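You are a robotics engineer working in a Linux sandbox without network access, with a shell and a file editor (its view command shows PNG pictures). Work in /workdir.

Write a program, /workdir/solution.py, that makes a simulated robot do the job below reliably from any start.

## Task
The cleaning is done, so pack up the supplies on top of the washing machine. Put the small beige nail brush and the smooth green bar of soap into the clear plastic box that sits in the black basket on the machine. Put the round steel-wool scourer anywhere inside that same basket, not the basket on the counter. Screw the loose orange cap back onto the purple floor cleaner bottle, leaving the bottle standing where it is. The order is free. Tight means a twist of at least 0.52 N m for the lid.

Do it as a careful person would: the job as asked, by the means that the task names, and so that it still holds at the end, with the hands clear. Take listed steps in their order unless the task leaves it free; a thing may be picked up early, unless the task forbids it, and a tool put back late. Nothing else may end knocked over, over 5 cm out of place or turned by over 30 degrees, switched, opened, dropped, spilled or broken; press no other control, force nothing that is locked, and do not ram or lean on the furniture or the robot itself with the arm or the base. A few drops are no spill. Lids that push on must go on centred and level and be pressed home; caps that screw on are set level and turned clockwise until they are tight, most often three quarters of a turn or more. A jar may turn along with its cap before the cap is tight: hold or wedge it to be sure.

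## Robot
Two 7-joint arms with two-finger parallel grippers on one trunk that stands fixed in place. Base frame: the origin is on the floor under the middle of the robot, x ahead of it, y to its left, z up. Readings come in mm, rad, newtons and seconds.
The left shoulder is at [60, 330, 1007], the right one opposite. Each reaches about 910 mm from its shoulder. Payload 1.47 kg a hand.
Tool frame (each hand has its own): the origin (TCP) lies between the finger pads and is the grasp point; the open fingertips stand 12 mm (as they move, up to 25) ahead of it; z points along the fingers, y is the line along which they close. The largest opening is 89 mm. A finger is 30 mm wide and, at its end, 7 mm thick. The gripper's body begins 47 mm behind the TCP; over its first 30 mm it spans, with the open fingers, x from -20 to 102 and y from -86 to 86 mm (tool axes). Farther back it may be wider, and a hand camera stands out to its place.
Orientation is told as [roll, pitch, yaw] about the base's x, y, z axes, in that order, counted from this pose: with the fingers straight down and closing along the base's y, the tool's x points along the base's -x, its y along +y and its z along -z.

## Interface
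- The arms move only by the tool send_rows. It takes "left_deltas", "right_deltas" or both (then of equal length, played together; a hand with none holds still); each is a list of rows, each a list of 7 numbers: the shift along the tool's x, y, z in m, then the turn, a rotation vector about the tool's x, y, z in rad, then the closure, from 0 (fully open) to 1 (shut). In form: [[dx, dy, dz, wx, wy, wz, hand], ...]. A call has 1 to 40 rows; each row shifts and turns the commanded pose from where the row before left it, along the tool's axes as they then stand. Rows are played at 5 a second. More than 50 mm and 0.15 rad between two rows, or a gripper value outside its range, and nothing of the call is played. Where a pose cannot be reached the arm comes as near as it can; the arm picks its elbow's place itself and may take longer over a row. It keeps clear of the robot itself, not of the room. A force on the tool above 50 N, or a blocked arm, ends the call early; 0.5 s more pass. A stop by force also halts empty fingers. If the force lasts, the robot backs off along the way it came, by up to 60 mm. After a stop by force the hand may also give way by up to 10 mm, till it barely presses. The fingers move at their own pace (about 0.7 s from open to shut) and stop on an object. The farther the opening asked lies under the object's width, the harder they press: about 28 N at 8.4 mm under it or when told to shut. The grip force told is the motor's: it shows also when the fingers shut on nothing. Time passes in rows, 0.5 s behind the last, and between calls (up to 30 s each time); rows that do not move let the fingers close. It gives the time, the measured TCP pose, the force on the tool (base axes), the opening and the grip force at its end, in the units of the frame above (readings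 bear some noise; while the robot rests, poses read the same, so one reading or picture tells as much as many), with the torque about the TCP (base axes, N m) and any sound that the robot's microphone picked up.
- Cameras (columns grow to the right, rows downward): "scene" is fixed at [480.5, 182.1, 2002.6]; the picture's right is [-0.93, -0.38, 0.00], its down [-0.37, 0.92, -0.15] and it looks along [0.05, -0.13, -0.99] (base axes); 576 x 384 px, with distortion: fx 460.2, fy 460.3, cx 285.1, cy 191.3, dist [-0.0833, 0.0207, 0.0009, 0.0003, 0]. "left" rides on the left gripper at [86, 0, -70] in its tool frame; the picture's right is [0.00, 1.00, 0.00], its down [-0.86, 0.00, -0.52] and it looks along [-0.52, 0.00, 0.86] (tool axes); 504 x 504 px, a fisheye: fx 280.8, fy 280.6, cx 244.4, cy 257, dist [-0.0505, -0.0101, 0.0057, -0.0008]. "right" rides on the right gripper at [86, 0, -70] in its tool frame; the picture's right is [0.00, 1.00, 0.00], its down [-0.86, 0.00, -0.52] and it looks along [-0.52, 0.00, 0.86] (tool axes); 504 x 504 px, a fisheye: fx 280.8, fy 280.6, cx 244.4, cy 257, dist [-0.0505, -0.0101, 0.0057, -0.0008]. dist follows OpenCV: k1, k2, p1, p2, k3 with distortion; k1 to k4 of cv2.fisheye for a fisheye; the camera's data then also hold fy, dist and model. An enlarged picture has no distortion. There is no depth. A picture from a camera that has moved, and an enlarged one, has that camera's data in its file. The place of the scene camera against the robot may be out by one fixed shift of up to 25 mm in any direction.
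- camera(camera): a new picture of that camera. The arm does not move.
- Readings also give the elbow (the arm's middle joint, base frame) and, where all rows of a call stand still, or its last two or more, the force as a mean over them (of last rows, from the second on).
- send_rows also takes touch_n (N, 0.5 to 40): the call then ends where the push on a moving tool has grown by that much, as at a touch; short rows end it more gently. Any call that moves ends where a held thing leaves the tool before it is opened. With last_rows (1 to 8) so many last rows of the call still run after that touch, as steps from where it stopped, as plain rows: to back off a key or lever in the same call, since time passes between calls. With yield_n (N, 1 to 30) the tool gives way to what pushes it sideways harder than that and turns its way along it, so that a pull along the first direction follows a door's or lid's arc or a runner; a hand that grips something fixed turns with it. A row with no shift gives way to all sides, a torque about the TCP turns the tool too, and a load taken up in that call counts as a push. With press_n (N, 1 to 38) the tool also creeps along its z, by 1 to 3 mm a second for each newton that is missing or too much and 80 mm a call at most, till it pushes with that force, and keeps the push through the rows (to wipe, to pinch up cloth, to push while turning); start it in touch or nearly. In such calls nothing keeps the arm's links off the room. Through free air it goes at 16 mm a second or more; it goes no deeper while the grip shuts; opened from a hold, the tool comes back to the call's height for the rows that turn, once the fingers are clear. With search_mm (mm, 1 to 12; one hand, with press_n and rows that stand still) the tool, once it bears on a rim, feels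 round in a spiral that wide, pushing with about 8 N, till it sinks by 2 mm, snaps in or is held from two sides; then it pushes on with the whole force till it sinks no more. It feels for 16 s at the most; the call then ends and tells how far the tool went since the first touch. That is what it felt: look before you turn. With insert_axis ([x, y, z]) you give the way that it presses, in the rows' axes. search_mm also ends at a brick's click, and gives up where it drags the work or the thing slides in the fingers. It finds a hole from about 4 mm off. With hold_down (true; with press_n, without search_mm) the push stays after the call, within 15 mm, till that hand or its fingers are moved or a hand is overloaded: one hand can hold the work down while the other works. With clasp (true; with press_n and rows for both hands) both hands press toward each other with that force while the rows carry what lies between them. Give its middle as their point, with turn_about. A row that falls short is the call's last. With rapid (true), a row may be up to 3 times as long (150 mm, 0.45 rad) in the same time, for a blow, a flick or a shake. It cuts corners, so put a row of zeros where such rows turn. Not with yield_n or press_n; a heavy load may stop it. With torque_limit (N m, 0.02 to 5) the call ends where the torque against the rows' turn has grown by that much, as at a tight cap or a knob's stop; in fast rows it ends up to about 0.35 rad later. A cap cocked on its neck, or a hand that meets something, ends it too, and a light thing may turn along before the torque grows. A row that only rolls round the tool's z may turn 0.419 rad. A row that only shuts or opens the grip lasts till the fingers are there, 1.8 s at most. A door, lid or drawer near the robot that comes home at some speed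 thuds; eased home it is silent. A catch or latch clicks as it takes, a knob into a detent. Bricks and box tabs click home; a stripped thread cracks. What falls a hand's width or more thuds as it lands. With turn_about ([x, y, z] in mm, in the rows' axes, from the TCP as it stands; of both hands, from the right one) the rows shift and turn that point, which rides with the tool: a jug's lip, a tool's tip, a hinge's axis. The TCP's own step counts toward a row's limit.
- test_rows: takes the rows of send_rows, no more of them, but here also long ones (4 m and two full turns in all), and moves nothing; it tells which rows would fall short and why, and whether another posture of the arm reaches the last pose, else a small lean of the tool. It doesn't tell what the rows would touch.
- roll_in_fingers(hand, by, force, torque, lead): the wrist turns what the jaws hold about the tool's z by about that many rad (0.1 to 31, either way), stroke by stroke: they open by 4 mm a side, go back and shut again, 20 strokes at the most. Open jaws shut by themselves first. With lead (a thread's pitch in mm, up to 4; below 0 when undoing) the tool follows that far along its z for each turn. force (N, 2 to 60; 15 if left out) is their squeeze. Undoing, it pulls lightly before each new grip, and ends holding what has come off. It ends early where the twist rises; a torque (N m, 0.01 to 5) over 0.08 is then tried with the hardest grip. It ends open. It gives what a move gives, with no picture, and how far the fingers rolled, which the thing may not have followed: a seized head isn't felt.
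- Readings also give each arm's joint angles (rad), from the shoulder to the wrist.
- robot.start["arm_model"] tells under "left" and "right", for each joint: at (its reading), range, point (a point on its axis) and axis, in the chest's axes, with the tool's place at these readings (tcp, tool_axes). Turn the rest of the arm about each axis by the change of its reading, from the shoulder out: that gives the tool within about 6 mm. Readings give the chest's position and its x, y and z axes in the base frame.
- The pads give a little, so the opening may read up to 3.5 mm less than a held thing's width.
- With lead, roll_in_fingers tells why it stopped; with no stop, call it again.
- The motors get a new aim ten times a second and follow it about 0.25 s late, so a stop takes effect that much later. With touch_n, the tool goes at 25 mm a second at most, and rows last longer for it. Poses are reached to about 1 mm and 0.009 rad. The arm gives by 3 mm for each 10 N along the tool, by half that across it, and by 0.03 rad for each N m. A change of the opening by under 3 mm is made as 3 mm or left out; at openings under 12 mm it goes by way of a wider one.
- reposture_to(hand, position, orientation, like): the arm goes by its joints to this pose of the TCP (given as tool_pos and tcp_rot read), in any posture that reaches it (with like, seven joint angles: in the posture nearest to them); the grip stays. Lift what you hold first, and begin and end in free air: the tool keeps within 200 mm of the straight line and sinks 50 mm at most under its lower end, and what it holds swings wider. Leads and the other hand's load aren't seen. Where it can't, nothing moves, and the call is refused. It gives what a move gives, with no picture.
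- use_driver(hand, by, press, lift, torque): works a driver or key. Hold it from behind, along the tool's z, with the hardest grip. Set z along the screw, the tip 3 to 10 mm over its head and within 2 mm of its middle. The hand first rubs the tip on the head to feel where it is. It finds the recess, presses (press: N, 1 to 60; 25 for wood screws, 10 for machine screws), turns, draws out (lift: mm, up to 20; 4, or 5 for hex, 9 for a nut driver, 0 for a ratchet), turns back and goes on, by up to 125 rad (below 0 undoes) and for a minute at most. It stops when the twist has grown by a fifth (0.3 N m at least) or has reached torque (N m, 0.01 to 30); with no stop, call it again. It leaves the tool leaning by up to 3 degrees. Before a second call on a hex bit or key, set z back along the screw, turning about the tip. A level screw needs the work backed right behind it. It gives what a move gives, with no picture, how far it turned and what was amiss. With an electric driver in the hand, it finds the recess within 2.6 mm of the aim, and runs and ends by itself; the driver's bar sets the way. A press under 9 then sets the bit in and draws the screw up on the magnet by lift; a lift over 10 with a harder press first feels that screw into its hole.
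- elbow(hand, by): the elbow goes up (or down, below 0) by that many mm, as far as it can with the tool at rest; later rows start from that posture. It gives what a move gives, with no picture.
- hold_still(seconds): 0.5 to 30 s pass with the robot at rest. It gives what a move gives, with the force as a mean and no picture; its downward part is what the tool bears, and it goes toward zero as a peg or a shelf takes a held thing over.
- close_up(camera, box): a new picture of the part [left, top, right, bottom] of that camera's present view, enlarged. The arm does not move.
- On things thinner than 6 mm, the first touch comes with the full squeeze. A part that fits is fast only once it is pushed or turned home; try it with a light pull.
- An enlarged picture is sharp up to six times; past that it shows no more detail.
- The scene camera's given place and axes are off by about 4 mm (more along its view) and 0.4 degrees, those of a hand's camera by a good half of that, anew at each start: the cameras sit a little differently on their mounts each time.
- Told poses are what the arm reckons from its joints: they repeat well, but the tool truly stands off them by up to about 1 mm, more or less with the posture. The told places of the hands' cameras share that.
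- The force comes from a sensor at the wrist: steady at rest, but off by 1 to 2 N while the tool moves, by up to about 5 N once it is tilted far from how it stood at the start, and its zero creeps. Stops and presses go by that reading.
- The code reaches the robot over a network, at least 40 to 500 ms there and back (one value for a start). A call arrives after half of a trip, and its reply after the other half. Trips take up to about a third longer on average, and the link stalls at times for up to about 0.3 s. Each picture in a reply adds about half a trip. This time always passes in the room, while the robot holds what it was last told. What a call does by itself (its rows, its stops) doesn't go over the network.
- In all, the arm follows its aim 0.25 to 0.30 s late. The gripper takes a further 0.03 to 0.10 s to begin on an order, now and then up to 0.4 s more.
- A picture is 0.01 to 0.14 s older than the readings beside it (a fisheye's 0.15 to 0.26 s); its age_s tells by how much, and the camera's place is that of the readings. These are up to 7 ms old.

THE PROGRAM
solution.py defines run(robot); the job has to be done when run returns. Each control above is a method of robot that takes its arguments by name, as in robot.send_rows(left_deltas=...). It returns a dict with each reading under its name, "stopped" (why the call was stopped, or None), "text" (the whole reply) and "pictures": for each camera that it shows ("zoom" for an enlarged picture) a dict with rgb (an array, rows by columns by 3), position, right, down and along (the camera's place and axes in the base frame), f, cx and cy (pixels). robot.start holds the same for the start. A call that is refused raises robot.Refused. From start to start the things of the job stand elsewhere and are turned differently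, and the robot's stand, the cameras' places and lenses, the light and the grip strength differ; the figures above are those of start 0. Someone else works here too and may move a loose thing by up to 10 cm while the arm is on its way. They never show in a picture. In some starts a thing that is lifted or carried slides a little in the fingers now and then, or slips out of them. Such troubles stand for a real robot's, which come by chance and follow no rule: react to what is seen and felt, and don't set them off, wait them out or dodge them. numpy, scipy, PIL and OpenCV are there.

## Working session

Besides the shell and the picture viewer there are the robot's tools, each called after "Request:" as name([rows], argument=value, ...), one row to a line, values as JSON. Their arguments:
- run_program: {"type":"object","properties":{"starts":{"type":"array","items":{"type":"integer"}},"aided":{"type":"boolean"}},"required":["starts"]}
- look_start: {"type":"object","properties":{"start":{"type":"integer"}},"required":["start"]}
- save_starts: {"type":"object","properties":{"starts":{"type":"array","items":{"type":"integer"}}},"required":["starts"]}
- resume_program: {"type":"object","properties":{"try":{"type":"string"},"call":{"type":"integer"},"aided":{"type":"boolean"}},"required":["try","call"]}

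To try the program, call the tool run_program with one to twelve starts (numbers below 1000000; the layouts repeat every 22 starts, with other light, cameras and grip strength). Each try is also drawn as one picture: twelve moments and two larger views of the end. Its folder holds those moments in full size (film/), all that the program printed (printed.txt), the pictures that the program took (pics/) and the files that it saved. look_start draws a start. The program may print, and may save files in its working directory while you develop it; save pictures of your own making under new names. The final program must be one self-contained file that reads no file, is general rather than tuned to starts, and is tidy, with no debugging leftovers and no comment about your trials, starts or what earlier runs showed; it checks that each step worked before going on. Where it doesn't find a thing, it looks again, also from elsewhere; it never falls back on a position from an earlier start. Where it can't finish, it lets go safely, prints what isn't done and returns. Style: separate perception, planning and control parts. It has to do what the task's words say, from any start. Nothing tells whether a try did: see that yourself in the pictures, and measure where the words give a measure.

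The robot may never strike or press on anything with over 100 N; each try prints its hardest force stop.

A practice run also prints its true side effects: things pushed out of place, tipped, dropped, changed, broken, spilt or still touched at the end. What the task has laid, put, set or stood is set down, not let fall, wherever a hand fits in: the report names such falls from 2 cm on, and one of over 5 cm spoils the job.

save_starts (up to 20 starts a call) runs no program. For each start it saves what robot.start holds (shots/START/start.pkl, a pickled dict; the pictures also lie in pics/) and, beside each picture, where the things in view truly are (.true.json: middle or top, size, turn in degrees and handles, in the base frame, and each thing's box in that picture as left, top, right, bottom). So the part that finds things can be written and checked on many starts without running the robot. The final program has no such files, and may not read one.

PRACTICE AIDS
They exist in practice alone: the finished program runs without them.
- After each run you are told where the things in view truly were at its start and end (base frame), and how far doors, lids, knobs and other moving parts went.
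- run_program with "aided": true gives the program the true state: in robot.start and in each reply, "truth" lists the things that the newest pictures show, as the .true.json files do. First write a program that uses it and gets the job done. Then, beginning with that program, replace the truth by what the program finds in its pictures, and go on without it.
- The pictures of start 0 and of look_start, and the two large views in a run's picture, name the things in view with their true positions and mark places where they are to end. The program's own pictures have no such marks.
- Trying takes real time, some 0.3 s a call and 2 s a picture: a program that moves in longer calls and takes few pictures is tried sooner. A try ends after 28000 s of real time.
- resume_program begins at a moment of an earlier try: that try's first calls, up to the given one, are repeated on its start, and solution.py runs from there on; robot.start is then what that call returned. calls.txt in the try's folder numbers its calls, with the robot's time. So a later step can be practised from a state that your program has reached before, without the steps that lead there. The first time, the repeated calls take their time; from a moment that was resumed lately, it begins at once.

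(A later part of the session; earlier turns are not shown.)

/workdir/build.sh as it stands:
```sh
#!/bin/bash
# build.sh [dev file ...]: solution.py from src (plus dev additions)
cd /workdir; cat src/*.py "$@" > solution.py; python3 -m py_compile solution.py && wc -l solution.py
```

Request:
run_program(starts=[171,177,179,182,183,184], aided=true)

```text
start 171: the program ran to its end; ended at 860 s after 605 calls; force stops 0; side effects: soap tipped; soap on the floor; soap was dropped, not set down; floor cleaner/cap was dropped, not set down; picture: runs/031_start171/film.png
truly, at the start (base frame, mm): nail brush middle [740.0, -210.0, 867.0], turned 90.0 degrees; clear box top [759.0, 124.0, 858.0], turned -26.0 degrees; bar of soap middle [489.0, -211.0, 868.0], turned 92.0 degrees; steel scourer middle [452.0, -70.0, 869.0], turned 171.0 degrees; spare basket middle [746.0, 103.0, 923.0], turned -26.0 degrees; cleaner bottle middle [451.0, 159.0, 974.0], turned 120.0 degrees; washer power button middle [438.0, -102.0, 850.0], slid to -0.0 (shut 0.0, open 2.0); washer start button middle [457.0, -137.0, 850.0], slid to -0.0 (shut 0.0, open 2.0)
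truly, at the end (base frame, mm): nail brush middle [728.0, 140.0, 875.0], turned -119.0 degrees; bar of soap middle [234.0, 106.0, 43.0], turned -108.0 degrees; steel scourer middle [759.0, 128.0, 892.0], turned -149.0 degrees; spare basket middle [746.0, 103.0, 923.0], turned -26.0 degrees; cleaner bottle middle [451.0, 161.0, 974.0], turned 113.0 degrees; lid middle [451.0, 161.0, 1090.0], turned 133.0 degrees; first louvre pane middle [225.0, 588.0, 1424.0], turned to 0.0 degrees (shut 0.0, open 55.0)
truly, parts that move: washer power button slides from 0 (shut) to 2 (open) mm: -0 at the start, -0 to -0 on the way, -0 at the end; washer start button slides from 0 (shut) to 2 (open) mm: -0 at the start, -0 to -0 on the way, -0 at the end; washing machine lid turns from 0 (shut) to 98 (open) degrees: -0 at the start, -0 to -0 on the way, -0 at the end; first louvre pane turns from 0 (shut) to 55 (open) degrees: 0 at the start, 0 to 0 on the way, 0 at the end; second louvre pane turns from 0 (shut) to 55 (open) degrees: 0 at the start, 0 to 0 on the way, 0 at the end
DROP cap [([673.0, -29.0, 870.0], 90)]
Trouble: dropped
Trouble: the left arm finds no way
The cap is screwed on with 0.78 N m.
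DROP soap [([237.0, 106.0, 43.0], 105)]
Trouble: dropped
Trouble: the soap cannot be found
DROP brush [([515.0, 15.0, 874.0], 90)]
Trouble: dropped
DROP brush [([553.0, -33.0, 872.0], 145)]
Trouble: what looked like the brush is something else
Trouble: the soap cannot be found
Not done: the soap is not in the box
calls 605 time 860.4

start 177: the program ran to its end; ended at 1220 s after 1015 calls; force stops 0; side effects: none; picture: runs/031_start177/film.png
truly, at the start (base frame, mm): nail brush middle [690.0, -210.0, 867.0], turned 90.0 degrees; clear box top [713.0, 96.0, 858.0], turned -143.0 degrees; bar of soap middle [439.0, -212.0, 867.0], turned 92.0 degrees; steel scourer middle [388.0, -30.0, 867.0], turned 33.0 degrees; spare basket middle [700.0, 116.0, 923.0], turned -143.0 degrees; cleaner bottle middle [394.0, 190.0, 975.0], turned 0.0 degrees; washer power button middle [388.0, -102.0, 850.0], slid to -0.0 (shut 0.0, open 2.0); washer start button middle [407.0, -137.0, 850.0], slid to -0.0 (shut 0.0, open 2.0); lid middle [400.0, 60.0, 862.0], turned 0.0 degrees
truly, at the end (base frame, mm): nail brush middle [737.0, -231.0, 867.0], turned 66.0 degrees; clear box top [712.0, 96.0, 858.0], turned -143.0 degrees; bar of soap middle [704.0, -176.0, 865.0], turned 69.0 degrees; steel scourer middle [700.0, 86.0, 875.0], turned -100.0 degrees; spare basket middle [699.0, 117.0, 923.0], turned -143.0 degrees; cleaner bottle middle [395.0, 189.0, 974.0], turned 3.0 degrees; lid middle [395.0, 189.0, 1090.0], turned -159.0 degrees
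truly, parts that move: washer power button slides from 0 (shut) to 2 (open) mm: -0 at the start, -0 to -0 on the way, -0 at the end; washer start button slides from 0 (shut) to 2 (open) mm: -0 at the start, -0 to -0 on the way, -0 at the end; washing machine lid turns from 0 (shut) to 98 (open) degrees: -0 at the start, -0 to -0 on the way, -0 at the end; washer water valve turns from 0 (shut) to 90 (open) degrees: -0 at the start, -0 to -0 on the way, -0 at the end; glass spray trigger turns from 0 (shut) to 20 (open) degrees: -0 at the start, -0 to -0 on the way, -0 at the end; first louvre pane turns from 0 (shut) to 55 (open) degrees: 0 at the start, 0 to 0 on the way, 0 at the end; second louvre pane turns from 0 (shut) to 55 (open) degrees: 0 at the start, 0 to 0 on the way, 0 at the end
DROP cap [([498.0, -34.0, 861.0], 41)]
Trouble: dropped
Trouble: the cap is no longer there
Trouble: stopped in row 5 (left hand): the held thing left the tool; the commanded pose is now the measured one
Trouble: stopped in row 8 (left hand): the held thing left the tool; the commanded pose is now the measured one
DROP soap [([654.0, -157.0, 865.0], 11)]
Trouble: dropped
Trouble: stopped in row 3 (left hand): the held thing left the tool; the commanded pose is now the measured one
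Trouble: the fingers did not get hold of the soap
Trouble: stopped in row 4 (right hand): the held thing left the tool; the commanded pose is now the measured one
Trouble: the fingers met something on their way down to the brush
Trouble: stopped in row 3 (left hand): the held thing left the tool; the commanded pose is now the measured one
Trouble: the fingers did not get hold of the soap
Trouble: stopped in row 3 (left hand): the held thing left the tool; the commanded pose is now the measured one
Trouble: the fingers did not get hold of the soap
Trouble: stopped in row 3 (right hand): the held thing left the tool; the commanded pose is now the measured one
Trouble: the fingers did not get hold of the soap
Trouble: stopped in row 3 (right hand): the held thing left the tool; the commanded pose is now the measured one
Trouble: the fingers met something on their way down to the brush
The cap is screwed on with 0.75 N m.
Not done: the soap is not in the box; the nail brush is not in the box
calls 1015 time 1219.8

start 179: the program ran to its end; ended at 506 s after 369 calls; force stops 0; side effects: none; picture: runs/031_start179/film.png
truly, at the start (base frame, mm): nail brush middle [690.0, -210.0, 867.0], turned 90.0 degrees; clear box top [716.0, 118.0, 858.0], turned -66.0 degrees; bar of soap middle [439.0, -211.0, 868.0], turned 92.0 degrees; steel scourer middle [392.0, -47.0, 867.0], turned -151.0 degrees; spare basket middle [693.0, 110.0, 923.0], turned -66.0 degrees; cleaner bottle middle [409.0, 175.0, 974.0], turned -112.0 degrees; washer power button middle [388.0, -102.0, 850.0], slid to -0.0 (shut 0.0, open 2.0); washer start button middle [407.0, -137.0, 850.0], slid to -0.0 (shut 0.0, open 2.0); lid middle [400.0, 60.0, 862.0], turned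 0.0 degrees; spare checked cloth middle [577.0, 71.0, 933.0], its own corners [[532.0, 165.0, 861.0], [613.0, -18.0, 859.0], [635.0, -12.0, 893.0], [560.0, 177.0, 895.0]], 16% lying open
truly, at the end (base frame, mm): nail brush middle [731.0, 88.0, 875.0], turned -7.0 degrees; bar of soap middle [701.0, 150.0, 873.0], turned -156.0 degrees; steel scourer middle [707.0, 136.0, 903.0], turned 66.0 degrees; spare basket middle [693.0, 110.0, 923.0], turned -66.0 degrees; cleaner bottle middle [409.0, 175.0, 974.0], turned -112.0 degrees; lid middle [409.0, 175.0, 1090.0], turned -161.0 degrees
truly, parts that move: washer power button slides from 0 (shut) to 2 (open) mm: -0 at the start, -0 to -0 on the way, -0 at the end; washer start button slides from 0 (shut) to 2 (open) mm: -0 at the start, -0 to -0 on the way, -0 at the end; washing machine lid turns from 0 (shut) to 98 (open) degrees: -0 at the start, -0 to -0 on the way, -0 at the end; washer water valve turns from 0 (shut) to 90 (open) degrees: -0 at the start, -0 to -0 on the way, -0 at the end
DROP cap [([512.0, -39.0, 868.0], 0)]
Trouble: dropped
The cap is screwed on with 0.76 N m.
DROP soap [([472.0, 12.0, 871.0], 0)]
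Trouble: dropped
Trouble: stopped in row 7 (right hand): the held thing left the tool; the commanded pose is now the measured one
DROP brush [([521.0, -98.0, 873.0], 0)]
Trouble: dropped
DROP brush [([436.0, 15.0, 872.0], 173)]
All is packed, and the cap is tight.
calls 369 time 505.7

start 182: the program ran to its end; ended at 1028 s after 736 calls; force stops 0; side effects: soap tipped; soap was dropped, not set down; bar of soap was let fall 9 cm into its place; picture: runs/031_start182/film.png
truly, at the start (base frame, mm): nail brush middle [740.0, -210.0, 867.0], turned 90.0 degrees; clear box top [761.0, 117.0, 858.0], turned 177.0 degrees; bar of soap middle [489.0, -211.0, 868.0], turned 92.0 degrees; steel scourer middle [451.0, -44.0, 867.0], turned -179.0 degrees; spare basket middle [764.0, 141.0, 923.0], turned 177.0 degrees; cleaner bottle middle [448.0, 151.0, 974.0], turned -71.0 degrees; washer power button middle [438.0, -102.0, 850.0], slid to -0.0 (shut 0.0, open 2.0); washer start button middle [457.0, -137.0, 850.0], slid to -0.0 (shut 0.0, open 2.0); lid middle [450.0, 60.0, 862.0], turned 0.0 degrees
truly, at the end (base frame, mm): nail brush middle [719.0, 119.0, 875.0], turned 116.0 degrees; bar of soap middle [532.0, -61.0, 884.0], turned 150.0 degrees; steel scourer middle [749.0, 132.0, 891.0], turned 97.0 degrees; spare basket middle [764.0, 141.0, 923.0], turned 177.0 degrees; cleaner bottle middle [449.0, 152.0, 974.0], turned -73.0 degrees; lid middle [449.0, 152.0, 1090.0], turned -148.0 degrees
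truly, parts that move: washer power button slides from 0 (shut) to 2 (open) mm: -0 at the start, -0 to -0 on the way, -0 at the end; washer start button slides from 0 (shut) to 2 (open) mm: -0 at the start, -0 to -0 on the way, -0 at the end; washing machine lid turns from 0 (shut) to 98 (open) degrees: -0 at the start, -0 to -0 on the way, -0 at the end; first louvre pane turns from 0 (shut) to 55 (open) degrees: 0 at the start, 0 to 0 on the way, 0 at the end; second louvre pane turns from 0 (shut) to 55 (open) degrees: 0 at the start, 0 to 0 on the way, 0 at the end
DROP cap [([668.0, -58.0, 862.0], 180)]
Trouble: dropped
The cap is screwed on with 0.77 N m.
DROP soap [([533.0, -62.0, 884.0], 97)]
Trouble: dropped
Trouble: the fingers did not get hold of the soap
DROP brush [([465.0, -153.0, 869.0], 2)]
Trouble: dropped
DROP brush [([627.0, -119.0, 867.0], 0)]
Trouble: stopped in row 10 (left hand): the held thing left the tool; the commanded pose is now the measured one
Trouble: the fingers did not get hold of the soap
Not done: the soap is not in the box
calls 733 time 1027.4

start 183: the program ran to its end; ended at 895 s after 888 calls; force stops 0; side effects: nail brush tipped; nail brush on the floor; nail brush was dropped, not set down; soap was dropped, not set down; bar of soap was let fall 14 cm into its place; picture: runs/031_start183/film.png
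truly, at the start (base frame, mm): nail brush middle [690.0, -210.0, 867.0], turned 90.0 degrees; clear box top [667.0, 106.0, 858.0], turned 139.0 degrees; bar of soap middle [439.0, -211.0, 868.0], turned 92.0 degrees; steel scourer middle [400.0, -31.0, 867.0], turned -40.0 degrees; spare basket middle [684.0, 122.0, 923.0], turned 138.0 degrees; cleaner bottle middle [406.0, 219.0, 974.0], turned 108.0 degrees; washer start button middle [407.0, -137.0, 850.0], slid to -0.0 (shut 0.0, open 2.0); washer power button middle [388.0, -102.0, 850.0], slid to -0.0 (shut 0.0, open 2.0)
truly, at the end (base frame, mm): nail brush middle [273.0, 118.0, 18.0], turned -32.0 degrees; clear box top [668.0, 106.0, 858.0], turned 138.0 degrees; bar of soap middle [552.0, 38.0, 865.0], turned 90.0 degrees; steel scourer middle [668.0, 106.0, 875.0], turned 87.0 degrees; spare basket middle [684.0, 123.0, 923.0], turned 138.0 degrees; cleaner bottle middle [406.0, 219.0, 974.0], turned 104.0 degrees; lid middle [406.0, 219.0, 1090.0], turned 122.0 degrees
truly, parts that move: washer start button slides from 0 (shut) to 2 (open) mm: -0 at the start, -0 to -0 on the way, -0 at the end; washer power button slides from 0 (shut) to 2 (open) mm: -0 at the start, -0 to -0 on the way, -0 at the end; washing machine lid turns from 0 (shut) to 98 (open) degrees: -0 at the start, -0 to -0 on the way, -0 at the end; first louvre pane turns from 0 (shut) to 55 (open) degrees: 0 at the start, 0 to 0 on the way, 0 at the end
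DROP cap [([411.0, -107.0, 863.0], 4)]
Trouble: dropped
The cap is screwed on with 0.75 N m.
DROP soap [([551.0, 23.0, 866.0], 14)]
Trouble: dropped
Trouble: the fingers did not get hold of the soap
Trouble: stopped in row 1 (left hand): the held thing left the tool; the commanded pose is now the measured one
Trouble: stopped in row 3 (left hand): the held thing left the tool; the commanded pose is now the measured one
Trouble: stopped in row 2 (left hand): the held thing left the tool; the commanded pose is now the measured one
DROP brush [([468.0, -25.0, 873.0], 180)]
Trouble: dropped
DROP brush [([273.0, 118.0, 18.0], 90)]
Trouble: what looked like the brush is something else
Trouble: stopped in row 4 (left hand): the held thing left the tool; the commanded pose is now the measured one
Trouble: neither hand can take the soap
Trouble: what looked like the brush is something else
Trouble: the brush cannot be found
Trouble: what looked like the brush is something else
Trouble: the brush cannot be found
Not done: the soap is not in the box; the nail brush is not in the box
calls 888 time 894.9

start 184: the program ran to its end; ended at 831 s after 757 calls; force stops 1, the hardest at 50 N; side effects: none; picture: runs/031_start184/film.png
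truly, at the start (base frame, mm): nail brush middle [790.0, -210.0, 867.0], turned 90.0 degrees; clear box top [780.0, 249.0, 858.0], turned 74.0 degrees; bar of soap middle [539.0, -211.0, 867.0], turned 92.0 degrees; steel scourer middle [503.0, -51.0, 867.0], turned -144.0 degrees; spare basket middle [802.0, 240.0, 923.0], turned 74.0 degrees; cleaner bottle middle [494.0, 190.0, 975.0], turned 0.0 degrees; washer power button middle [488.0, -102.0, 850.0], slid to -0.0 (shut 0.0, open 2.0); washer start button middle [507.0, -137.0, 850.0], slid to -0.0 (shut 0.0, open 2.0); lid middle [500.0, 60.0, 862.0], turned 0.0 degrees
truly, at the end (base frame, mm): nail brush middle [788.0, 283.0, 875.0], turned 134.0 degrees; bar of soap middle [771.0, 214.0, 873.0], turned -16.0 degrees; steel scourer middle [772.0, 229.0, 904.0], turned 14.0 degrees; spare basket middle [802.0, 240.0, 923.0], turned 74.0 degrees; cleaner bottle middle [494.0, 190.0, 975.0], turned 0.0 degrees; first louvre pane middle [275.0, 588.0, 1424.0], turned to 0.0 degrees (shut 0.0, open 55.0); laundry soap block middle [422.0, 631.0, 1382.0], turned 3.0 degrees; second louvre pane middle [275.0, 588.0, 1492.0], turned to 0.0 degrees (shut 0.0, open 55.0)
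truly, parts that move: washer power button slides from 0 (shut) to 2 (open) mm: -0 at the start, -0 to -0 on the way, -0 at the end; washer start button slides from 0 (shut) to 2 (open) mm: -0 at the start, -0 to -0 on the way, -0 at the end; washing machine lid turns from 0 (shut) to 98 (open) degrees: -0 at the start, -0 to -0 on the way, -0 at the end; first louvre pane turns from 0 (shut) to 55 (open) degrees: 0 at the start, 0 to 0 on the way, 0 at the end; second louvre pane turns from 0 (shut) to 55 (open) degrees: 0 at the start, 0 to 0 on the way, 0 at the end
DROP cap [([592.0, 6.0, 857.0], 90)]
Trouble: dropped
Trouble: the cap is no longer there
DROP soap [([532.0, 39.0, 867.0], 8)]
Trouble: dropped
DROP brush [([517.0, -58.0, 902.0], 0)]
DROP brush [([697.0, -28.0, 867.0], 0)]
Trouble: the fingers did not get hold of the cap
Trouble: stopped in row 2 (left hand): the held thing left the tool; the commanded pose is now the measured one
Trouble: stopped in row 1 (right hand): the force on the tool passed its limit at 50 N (the readings are from after the stop); the commanded pose is now the measured one
Trouble: the fingers did not get hold of the cap
Not done: the cap is not screwed tight on the bottle
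calls 757 time 831.0
```

```bash
cd /workdir && f=runs/031_start177/log.txt; n=$(grep -n "^DROP soap" $f | head -1 | cut -d: -f1); sed -n "$n,\$p" $f | grep -E "^DROP|^!!|3 views|^SET_A|^PICK|^PLACE|NOWAY|plan_grip|REFUSED|MOVED|left the tool|touch_n|w (4|5)[0-9.]+ " | grep -v "repost\|hold_s" | cut -c1-150 | head -48
```

```text
DROP soap [([654.0, -157.0, 865.0], 11)]
!! Trouble: dropped
    fit_tumbled soap 3 views #262 share 0.77 pitch 0 roll 0 yaw 87 z 850 err [-3.  1.  0.] tilt 0 true 11 
    plan_grip soap left -10 
PICK left soap -10
  #276 t299 send_r l {'touch_n': 3} [ 643.5 -155.   885.5] w 84.3 0.1 F [0.0, -0.1, -0.3] -0.01 
  ** MOVED soap [ 654. -157.  865.] [ 660. -159.  865.] 87.0 85.0 11
  #277 t300 send_r l  [ 644.8 -155.5  891.5] w 45.5 3.2 F [0.2, 0.7, 4.8] -0.04 
  #278 t302 send_r l  [ 643.8 -155.   917.2] w 44.4 0.2 F [-0.2, 0.0, -0.3] -0.02 stopped in row 3 (left hand): the held thing left the tool
!! Trouble: stopped in row 3 (left hand): the held thing left the tool; the commanded pose is now the measured one
    fit_tumbled soap 3 views #298 share 0.76 pitch 0 roll 0 yaw 85 z 850 err [-3.  1.  0.] tilt 0 true 11 
    plan_grip soap left -10 
PICK left soap -10
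  #310 t339 send_r l {'touch_n': 3} [ 648.3 -156.4  884.5] w 84.3 0.2 F [-0.1, 0.1, -0.2] -0.03 
  ** MOVED soap [ 659. -159.  865.] [ 665. -161.  865.] 85.0 85.0 11
  #311 t340 send_r l  [ 649.1 -157.1  891.5] w 45.1 2.1 F [-0.1, 0.2, 4.4] -0.02 
!! Trouble: the fingers did not get hold of the soap
    fit_tumbled soap 3 views #332 share 0.76 pitch 0 roll 0 yaw 85 z 850 err [-3.  1.  0.] tilt 0 true 11 
    plan_grip soap left -10 
PICK left soap -10
  #344 t381 send_r l {'touch_n': 3} [ 654.6 -159.   885.7] w 84.7 0.0 F [0.1, 0.2, -0.3] -0.03 
  ** MOVED soap [ 665. -161.  865.] [ 671. -163.  865.] 85.0 83.0 11
  #345 t382 send_r l  [ 655.5 -159.5  891.1] w 45.8 2.5 F [0.0, 0.9, 4.6] -0.01 
!! Trouble: the fingers did not get hold of the soap
    plan_grip brush left None 
    plan_grip brush right None 
SET_ASIDE brush
    plan_grip brush right None 
    plan_grip brush left None 
SET_ASIDE soap
    plan_grip soap right -20 1.8s
PICK right soap -20
  #362 t410 send_r r {'touch_n': 3} [ 665.2 -154.4  884.6] w 84.7 0.2 F [0.4, -0.2, 0.4] 0.02 
  #363 t412 send_r r  [ 667.1 -152.4  894.2] w 49.3 9.5 F [-1.6, 0.3, 11.0] -0.01 
  #364 t413 send_r r  [ 664.1 -155.2  916.8] w 44.8 0.0 F [-0.1, 0.0, 0.3] 0.03 stopped in row 4 (right hand): the held thing left the tool
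!! Trouble: stopped in row 4 (right hand): the held thing left the tool; the commanded pose is now the measured one
    fit_tumbled brush 3 views #381 share 0.93 pitch 0 roll -0 yaw 74 z 850 err [-2.  2.  0.] tilt 0 true 0 
    plan_grip brush left None 
    plan_grip brush right 0 2.0s
PICK right brush 0
  #390 t442 send_r r {'touch_n': 3} [ 709.  -223.2  898.4] w 64.0 0.1 F [0.0, -0.1, 1.4] 0.01 stopped in row 9 (right hand): TOUCH
!! Trouble: the fingers met something on their way down to the brush
    fit_tumbled brush 3 views #407 share 0.92 pitch 0 roll -0 yaw 74 z 850 err [-2.  2.  0.] tilt 0 true 0 
    plan_grip brush left None 
    plan_grip brush right 0 2.1s
PICK right brush 0
  #415 t470 send_r r {'touch_n': 3} [ 709.1 -223.2  898.6] w 64.0 0.1 F [0.1, -0.6, 1.0] 0.02 stopped in row 9 (right hand): TOUCH
!! Trouble: the fingers met something on their way down to the brush
```

```bash
cd /workdir && f=runs/031_start183/log.txt; n=$(grep -n "^DROP soap" $f | head -1 | cut -d: -f1); sed -n "$n,\$p" $f | grep -E "^DROP|^!!|3 views|^SET_A|^PICK|^PLACE|NOWAY|plan_grip|REFUSED|MOVED|left the tool|touch_n|w (4|5)[0-9.]+ " | grep -v "repost\|hold_s" | cut -c1-150 | head -40
```

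```text
DROP soap [([551.0, 23.0, 866.0], 14)]
!! Trouble: dropped
    fit_tumbled soap 3 views #161 share 0.66 pitch 0 roll 0 yaw 101 z 850 err [-1. -3. -1.] tilt 0 true 14 
    plan_grip soap left -30 1.4s
PICK left soap -30
  #171 t231 send_r l {'touch_n': 3} [544.6  12.7 885. ] w 84.7 0.0 F [0.4, 0.2, -1.0] 0.03 
  ** MOVED soap [551.  23. 866.] [548.  34. 873.] 101.0 96.0 45
  #172 t233 send_r l  [546.6  13.2 888.1] w 44.8 3.0 F [2.7, 1.4, 1.9] 0.01 
!! Trouble: the fingers did not get hold of the soap
  ** MOVED soap [548.  34. 873.] [541.  32. 867.] 96.0 100.0 15
    fit_tumbled soap 3 views #189 share 0.71 pitch -2 roll 12 yaw 100 z 850 err [ 0. -3. -2.] tilt 12 true 15 
    plan_grip soap left -30 1.5s
PICK left soap -30
  #198 t262 send_r l {'touch_n': 3} [536.6  21.3 885.6] w 84.7 0.0 F [0.5, 0.3, -1.2] 0.04 
  ** MOVED soap [541.  32. 867.] [528.  32. 873.] 100.0 96.0 41
  #199 t265 send_r l  [527.6  17.4 885.9] w 47.2 9.1 F [-18.5, 0.2, 4.0] -0.08 
  #200 t266 send_r l  [526.4  17.3 887.2] w 45.5 6.5 F [-1.1, 0.3, 0.3] -0.03 stopped in row 1 (left hand): the held thing left the tool
!! Trouble: stopped in row 1 (left hand): the held thing left the tool; the commanded pose is now the measured one
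  #202 t269 send_r l  [532.4  19.9 912.9] w 44.8 0.3 F [0.3, 0.2, -1.0] 0.03 stopped in row 3 (left hand): the held thing left the tool
!! Trouble: stopped in row 3 (left hand): the held thing left the tool; the commanded pose is now the measured one
    fit_tumbled soap 3 views #219 share 0.67 pitch -3 roll 10 yaw 102 z 850 err [-0. -3. -3.] tilt 11 true 18 
    plan_grip soap left -30 1.3s
PICK left soap -30
  #228 t297 send_r l {'touch_n': 3} [529.5  22.2 884.4] w 84.7 0.2 F [0.5, 0.2, -1.1] 0.04 
  ** MOVED soap [535.  33. 868.] [527.  33. 874.] 101.0 98.0 43
  #229 t299 send_r l  [526.1  20.6 884.9] w 45.8 6.1 F [-6.7, 0.0, 0.7] -0.01 
  #230 t301 send_r l  [530.1  23.1 910.3] w 43.8 0.1 F [0.2, 0.1, -1.4] 0.05 stopped in row 3 (left hand): the held thing left the tool
!! Trouble: stopped in row 3 (left hand): the held thing left the tool; the commanded pose is now the measured one
    fit_tumbled soap 3 views #247 share 0.67 pitch 0 roll 0 yaw 99 z 850 err [-0. -3. -3.] tilt 0 true 18 
    plan_grip soap left -30 1.4s
PICK left soap -30
  #256 t329 send_r l {'touch_n': 3} [529.2  25.4 885.6] w 84.7 0.1 F [0.7, 0.1, -1.1] 0.05 
  ** MOVED soap [535.  35. 868.] [528.  35. 873.] 98.0 94.0 43
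  #257 t331 send_r l  [525.8  23.7 886.3] w 45.1 3.8 F [-0.4, 0.2, -0.8] 0.02 stopped in row 2 (left hand): the held thing left the tool
!! Trouble: stopped in row 2 (left hand): the held thing left the tool; the commanded pose is now the measured one
  ** MOVED soap [528.  35. 873.] [534.  35. 868.] 94.0 90.0 22
    plan_grip brush left -30 1.3s
PICK left brush -30
  #271 t353 send_r l {'touch_n': 3} [ 676.3 -200.2  890.7] w 64.0 0.0 F [-1.1, 0.8, -0.7] 0.06 
  ** MOVED brush [ 690. -210.  867.] [ 683. -211.  867.] 90.0 91.0 0
```

```bash
cd /workdir && f=runs/031_start171/log.txt; n=$(grep -n "^DROP cap" $f | head -1 | cut -d: -f1); sed -n "$n,\$p" $f | grep -E "^DROP|^!!|3 views|^SET_A|^PICK|^PLACE|NOWAY|plan_grip|REFUSED|MOVED|left the tool|touch_n|sound" | cut -c1-170 | head -36; echo; f=runs/031_start184/log.txt; n=$(grep -n "^DROP cap" $f | head -1 | cut -d: -f1); sed -n "$n,\$p" $f | grep -E "^DROP|^!!|cap 3 views|^SET_A|^PICK .* cap|NOWAY|plan_grip cap|REFUSED|MOVED cap|left the tool|passed its|sound" | cut -c1-170 | tail -22; cat dev/an.py | head -40
```

```text
DROP cap [([673.0, -29.0, 870.0], 90)]
!! Trouble: dropped
    fit_tumbled cap 3 views #48 share 0.92 pitch 88 roll 0 yaw -147 z 858 err [-1. -2. -0.] tilt 88 true 90 
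SET_ASIDE cap 0.0
    plan_grip cap right -55 1.4s
PICK right cap -55
  #57 t78 send_r r {'touch_n': 3} [657.1 -37.5 883. ] w 54.7 0.1 F [0.3, -0.7, -0.2] 0.07 
PLACE right 
  #66 t100 send_r r {'touch_n': 3} [603.6 -34.6 881.2] w 39.1 28.0 F [0.4, -0.7, 0.3] 0.03 stopped in row 20 (right hand): TOUCH
    fit_tumbled cap 3 views #78 share 0.85 pitch 0 roll 0 yaw 52 z 850 err [-1. -2.  0.] tilt 0 true 0 
PICK left cap 20
  #90 t135 send_r l {'touch_n': 3} [602.1 -27.7 882.7] w 64.3 0.0 F [-0.3, 0.2, 0.4] 0.0 
  NOWAY left 0
!! Trouble: the left arm finds no way
PLACE left 
  #107 t165 send_r l {'touch_n': 3} [598.4 -49.3 884.4] w 39.1 27.5 F [-0.2, -0.4, 0.6] 0.02 stopped in row 19 (left hand): TOUCH
    fit_tumbled cap 3 views #124 share 0.85 pitch 0 roll 0 yaw 88 z 850 err [ 1. -2.  0.] tilt 0 true 0 
PICK left cap 10
  #136 t209 send_r l {'touch_n': 3} [603.3 -48.4 881.9] w 67.3 0.1 F [-0.2, -0.1, 0.3] 0.01 
  #151 t232 send_r r {'touch_n': 3} [ 453.3  150.1 1004.8] w 83.6 0.1 F [0.3, -0.9, 0.4] 0.0 
  #158 t241 send_r l {'touch_n': 3} [ 451.9  158.8 1112.8] w 39.4 28.0 F [-0.1, 1.2, -0.8] 0.02 stopped in row 11 (left hand): TOUCH
!! The cap is screwed on with 0.78 N m.
    plan_grip soap left -20 1.8s
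PICK left soap -20
  #202 t316 send_r l {'touch_n': 3} [ 490.4 -202.9  879.3] w 84.3 0.1 F [0.2, -0.3, 0.8] -0.02 
  ** MOVED scourer [452. -70. 869.] [450. -91. 869.] 171.0 173.0 3
DROP soap [([237.0, 106.0, 43.0], 105)]
!! Trouble: dropped
!! Trouble: the soap cannot be found
!! Trouble: the soap cannot be found
!! Trouble: the soap cannot be found
!! Trouble: the soap cannot be found
!! Trouble: the soap cannot be found
    plan_grip brush left None 
    plan_grip brush right -30 1.4s
PICK right brush -30

SET_ASIDE cap 1.5707963267948966
    plan_grip cap left 30 1.5s
PICK left cap 30
  #664 t700 send_r l  [592.3   0.1 901.2] w 27.1 0.1 F [0.3, 0.0, 1.6] 0.0 stopped in row 2 (left hand): the held thing left the tool
!! Trouble: stopped in row 2 (left hand): the held thing left the tool; the commanded pose is now the measured one
    fit_tumbled cap 3 views #683 share 0.75 pitch 49 roll 180 yaw 179 z 867 err [-2. -0. 19.] tilt 131 true 129 
SET_ASIDE cap 1.5707963267948966
    plan_grip cap right 30 
PICK right cap 30
  #692 t735 send_r r  [590.2   0.9 900.5] w 30.4 0.1 F [-1.3, 0.4, 1.1] -0.01 stopped in row 1 (right hand): the force on the tool passed its limit at 50 N (the readings 
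!! Trouble: stopped in row 1 (right hand): the force on the tool passed its limit at 50 N (the readings are from after the stop); the commanded pose is now the measured o
    fit_tumbled cap 3 views #712 share 0.76 pitch 48 roll 180 yaw 179 z 866 err [-1. -1. 18.] tilt 132 true 129 
SET_ASIDE cap 1.5707963267948966
    plan_grip cap right 30 1.0s
PICK right cap 30
!! Trouble: the fingers did not get hold of the cap
    fit_tumbled cap 3 views #744 share 0.77 pitch 49 roll 180 yaw 178 z 866 err [-1. -0. 18.] tilt 131 true 129 
SET_ASIDE cap 1.5707963267948966
    plan_grip cap left 30 1.5s
PICK left cap 30
!! Trouble: the fingers did not get hold of the cap
!! Not done: the cap is not screwed tight on the bottle
"""an.py run...: anomalies in logs (big errors, troubles, moves, unexpected stops)"""
import sys,re,glob
for r in sys.argv[1:]:
  for d in sorted(glob.glob('/workdir/runs/*'+r+'*')):
    print('==',d.split('/')[-1]); step=''
    for l in open(d+'/log.txt'):
        l=l.rstrip(); show=False
        if re.match(r'PICK|PLACE|HOLD_B|SEAT|TIGHT',l): step=l[:18].strip(); continue
        m=re.search(r'find (\w+) by (\w+).*err \((\S+) (\S+) (\S+)\)',l)
        if m:
            e=max(abs(float(m[3])),abs(float(m[4]))); show=e>(14 if m[2]=='scene' or not step else 8) or abs(float(m[5]))>(14 if m[1]=='bottle' else 7)
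        m=re.search(r'check_grip.*err \[(.*?)\]',l)
        if m and 'scourer' not in l: show=max(abs(float(x)) for x in m[1].split())>6
        if re.search(r'^!!|REFUSED|NOWAY|MOVED|blocked|left the tool|sound|Traceback|Error|force on',l) and 'screwed on with' not in l and 'All is' not in l: show=True
        if 'touch_n' in l and 'TOUCH' in l and step.startswith(('PICK','HOLD')): show=True
        if 'NOT FOUND' in l and step and not re.search('by scene|bottle',l): show=True
        if show: print('  [%s]'%step,l.strip()[:140])
```

```bash
cd /workdir && ./build.sh dev/log.py
```

```text
2349 solution.py
```

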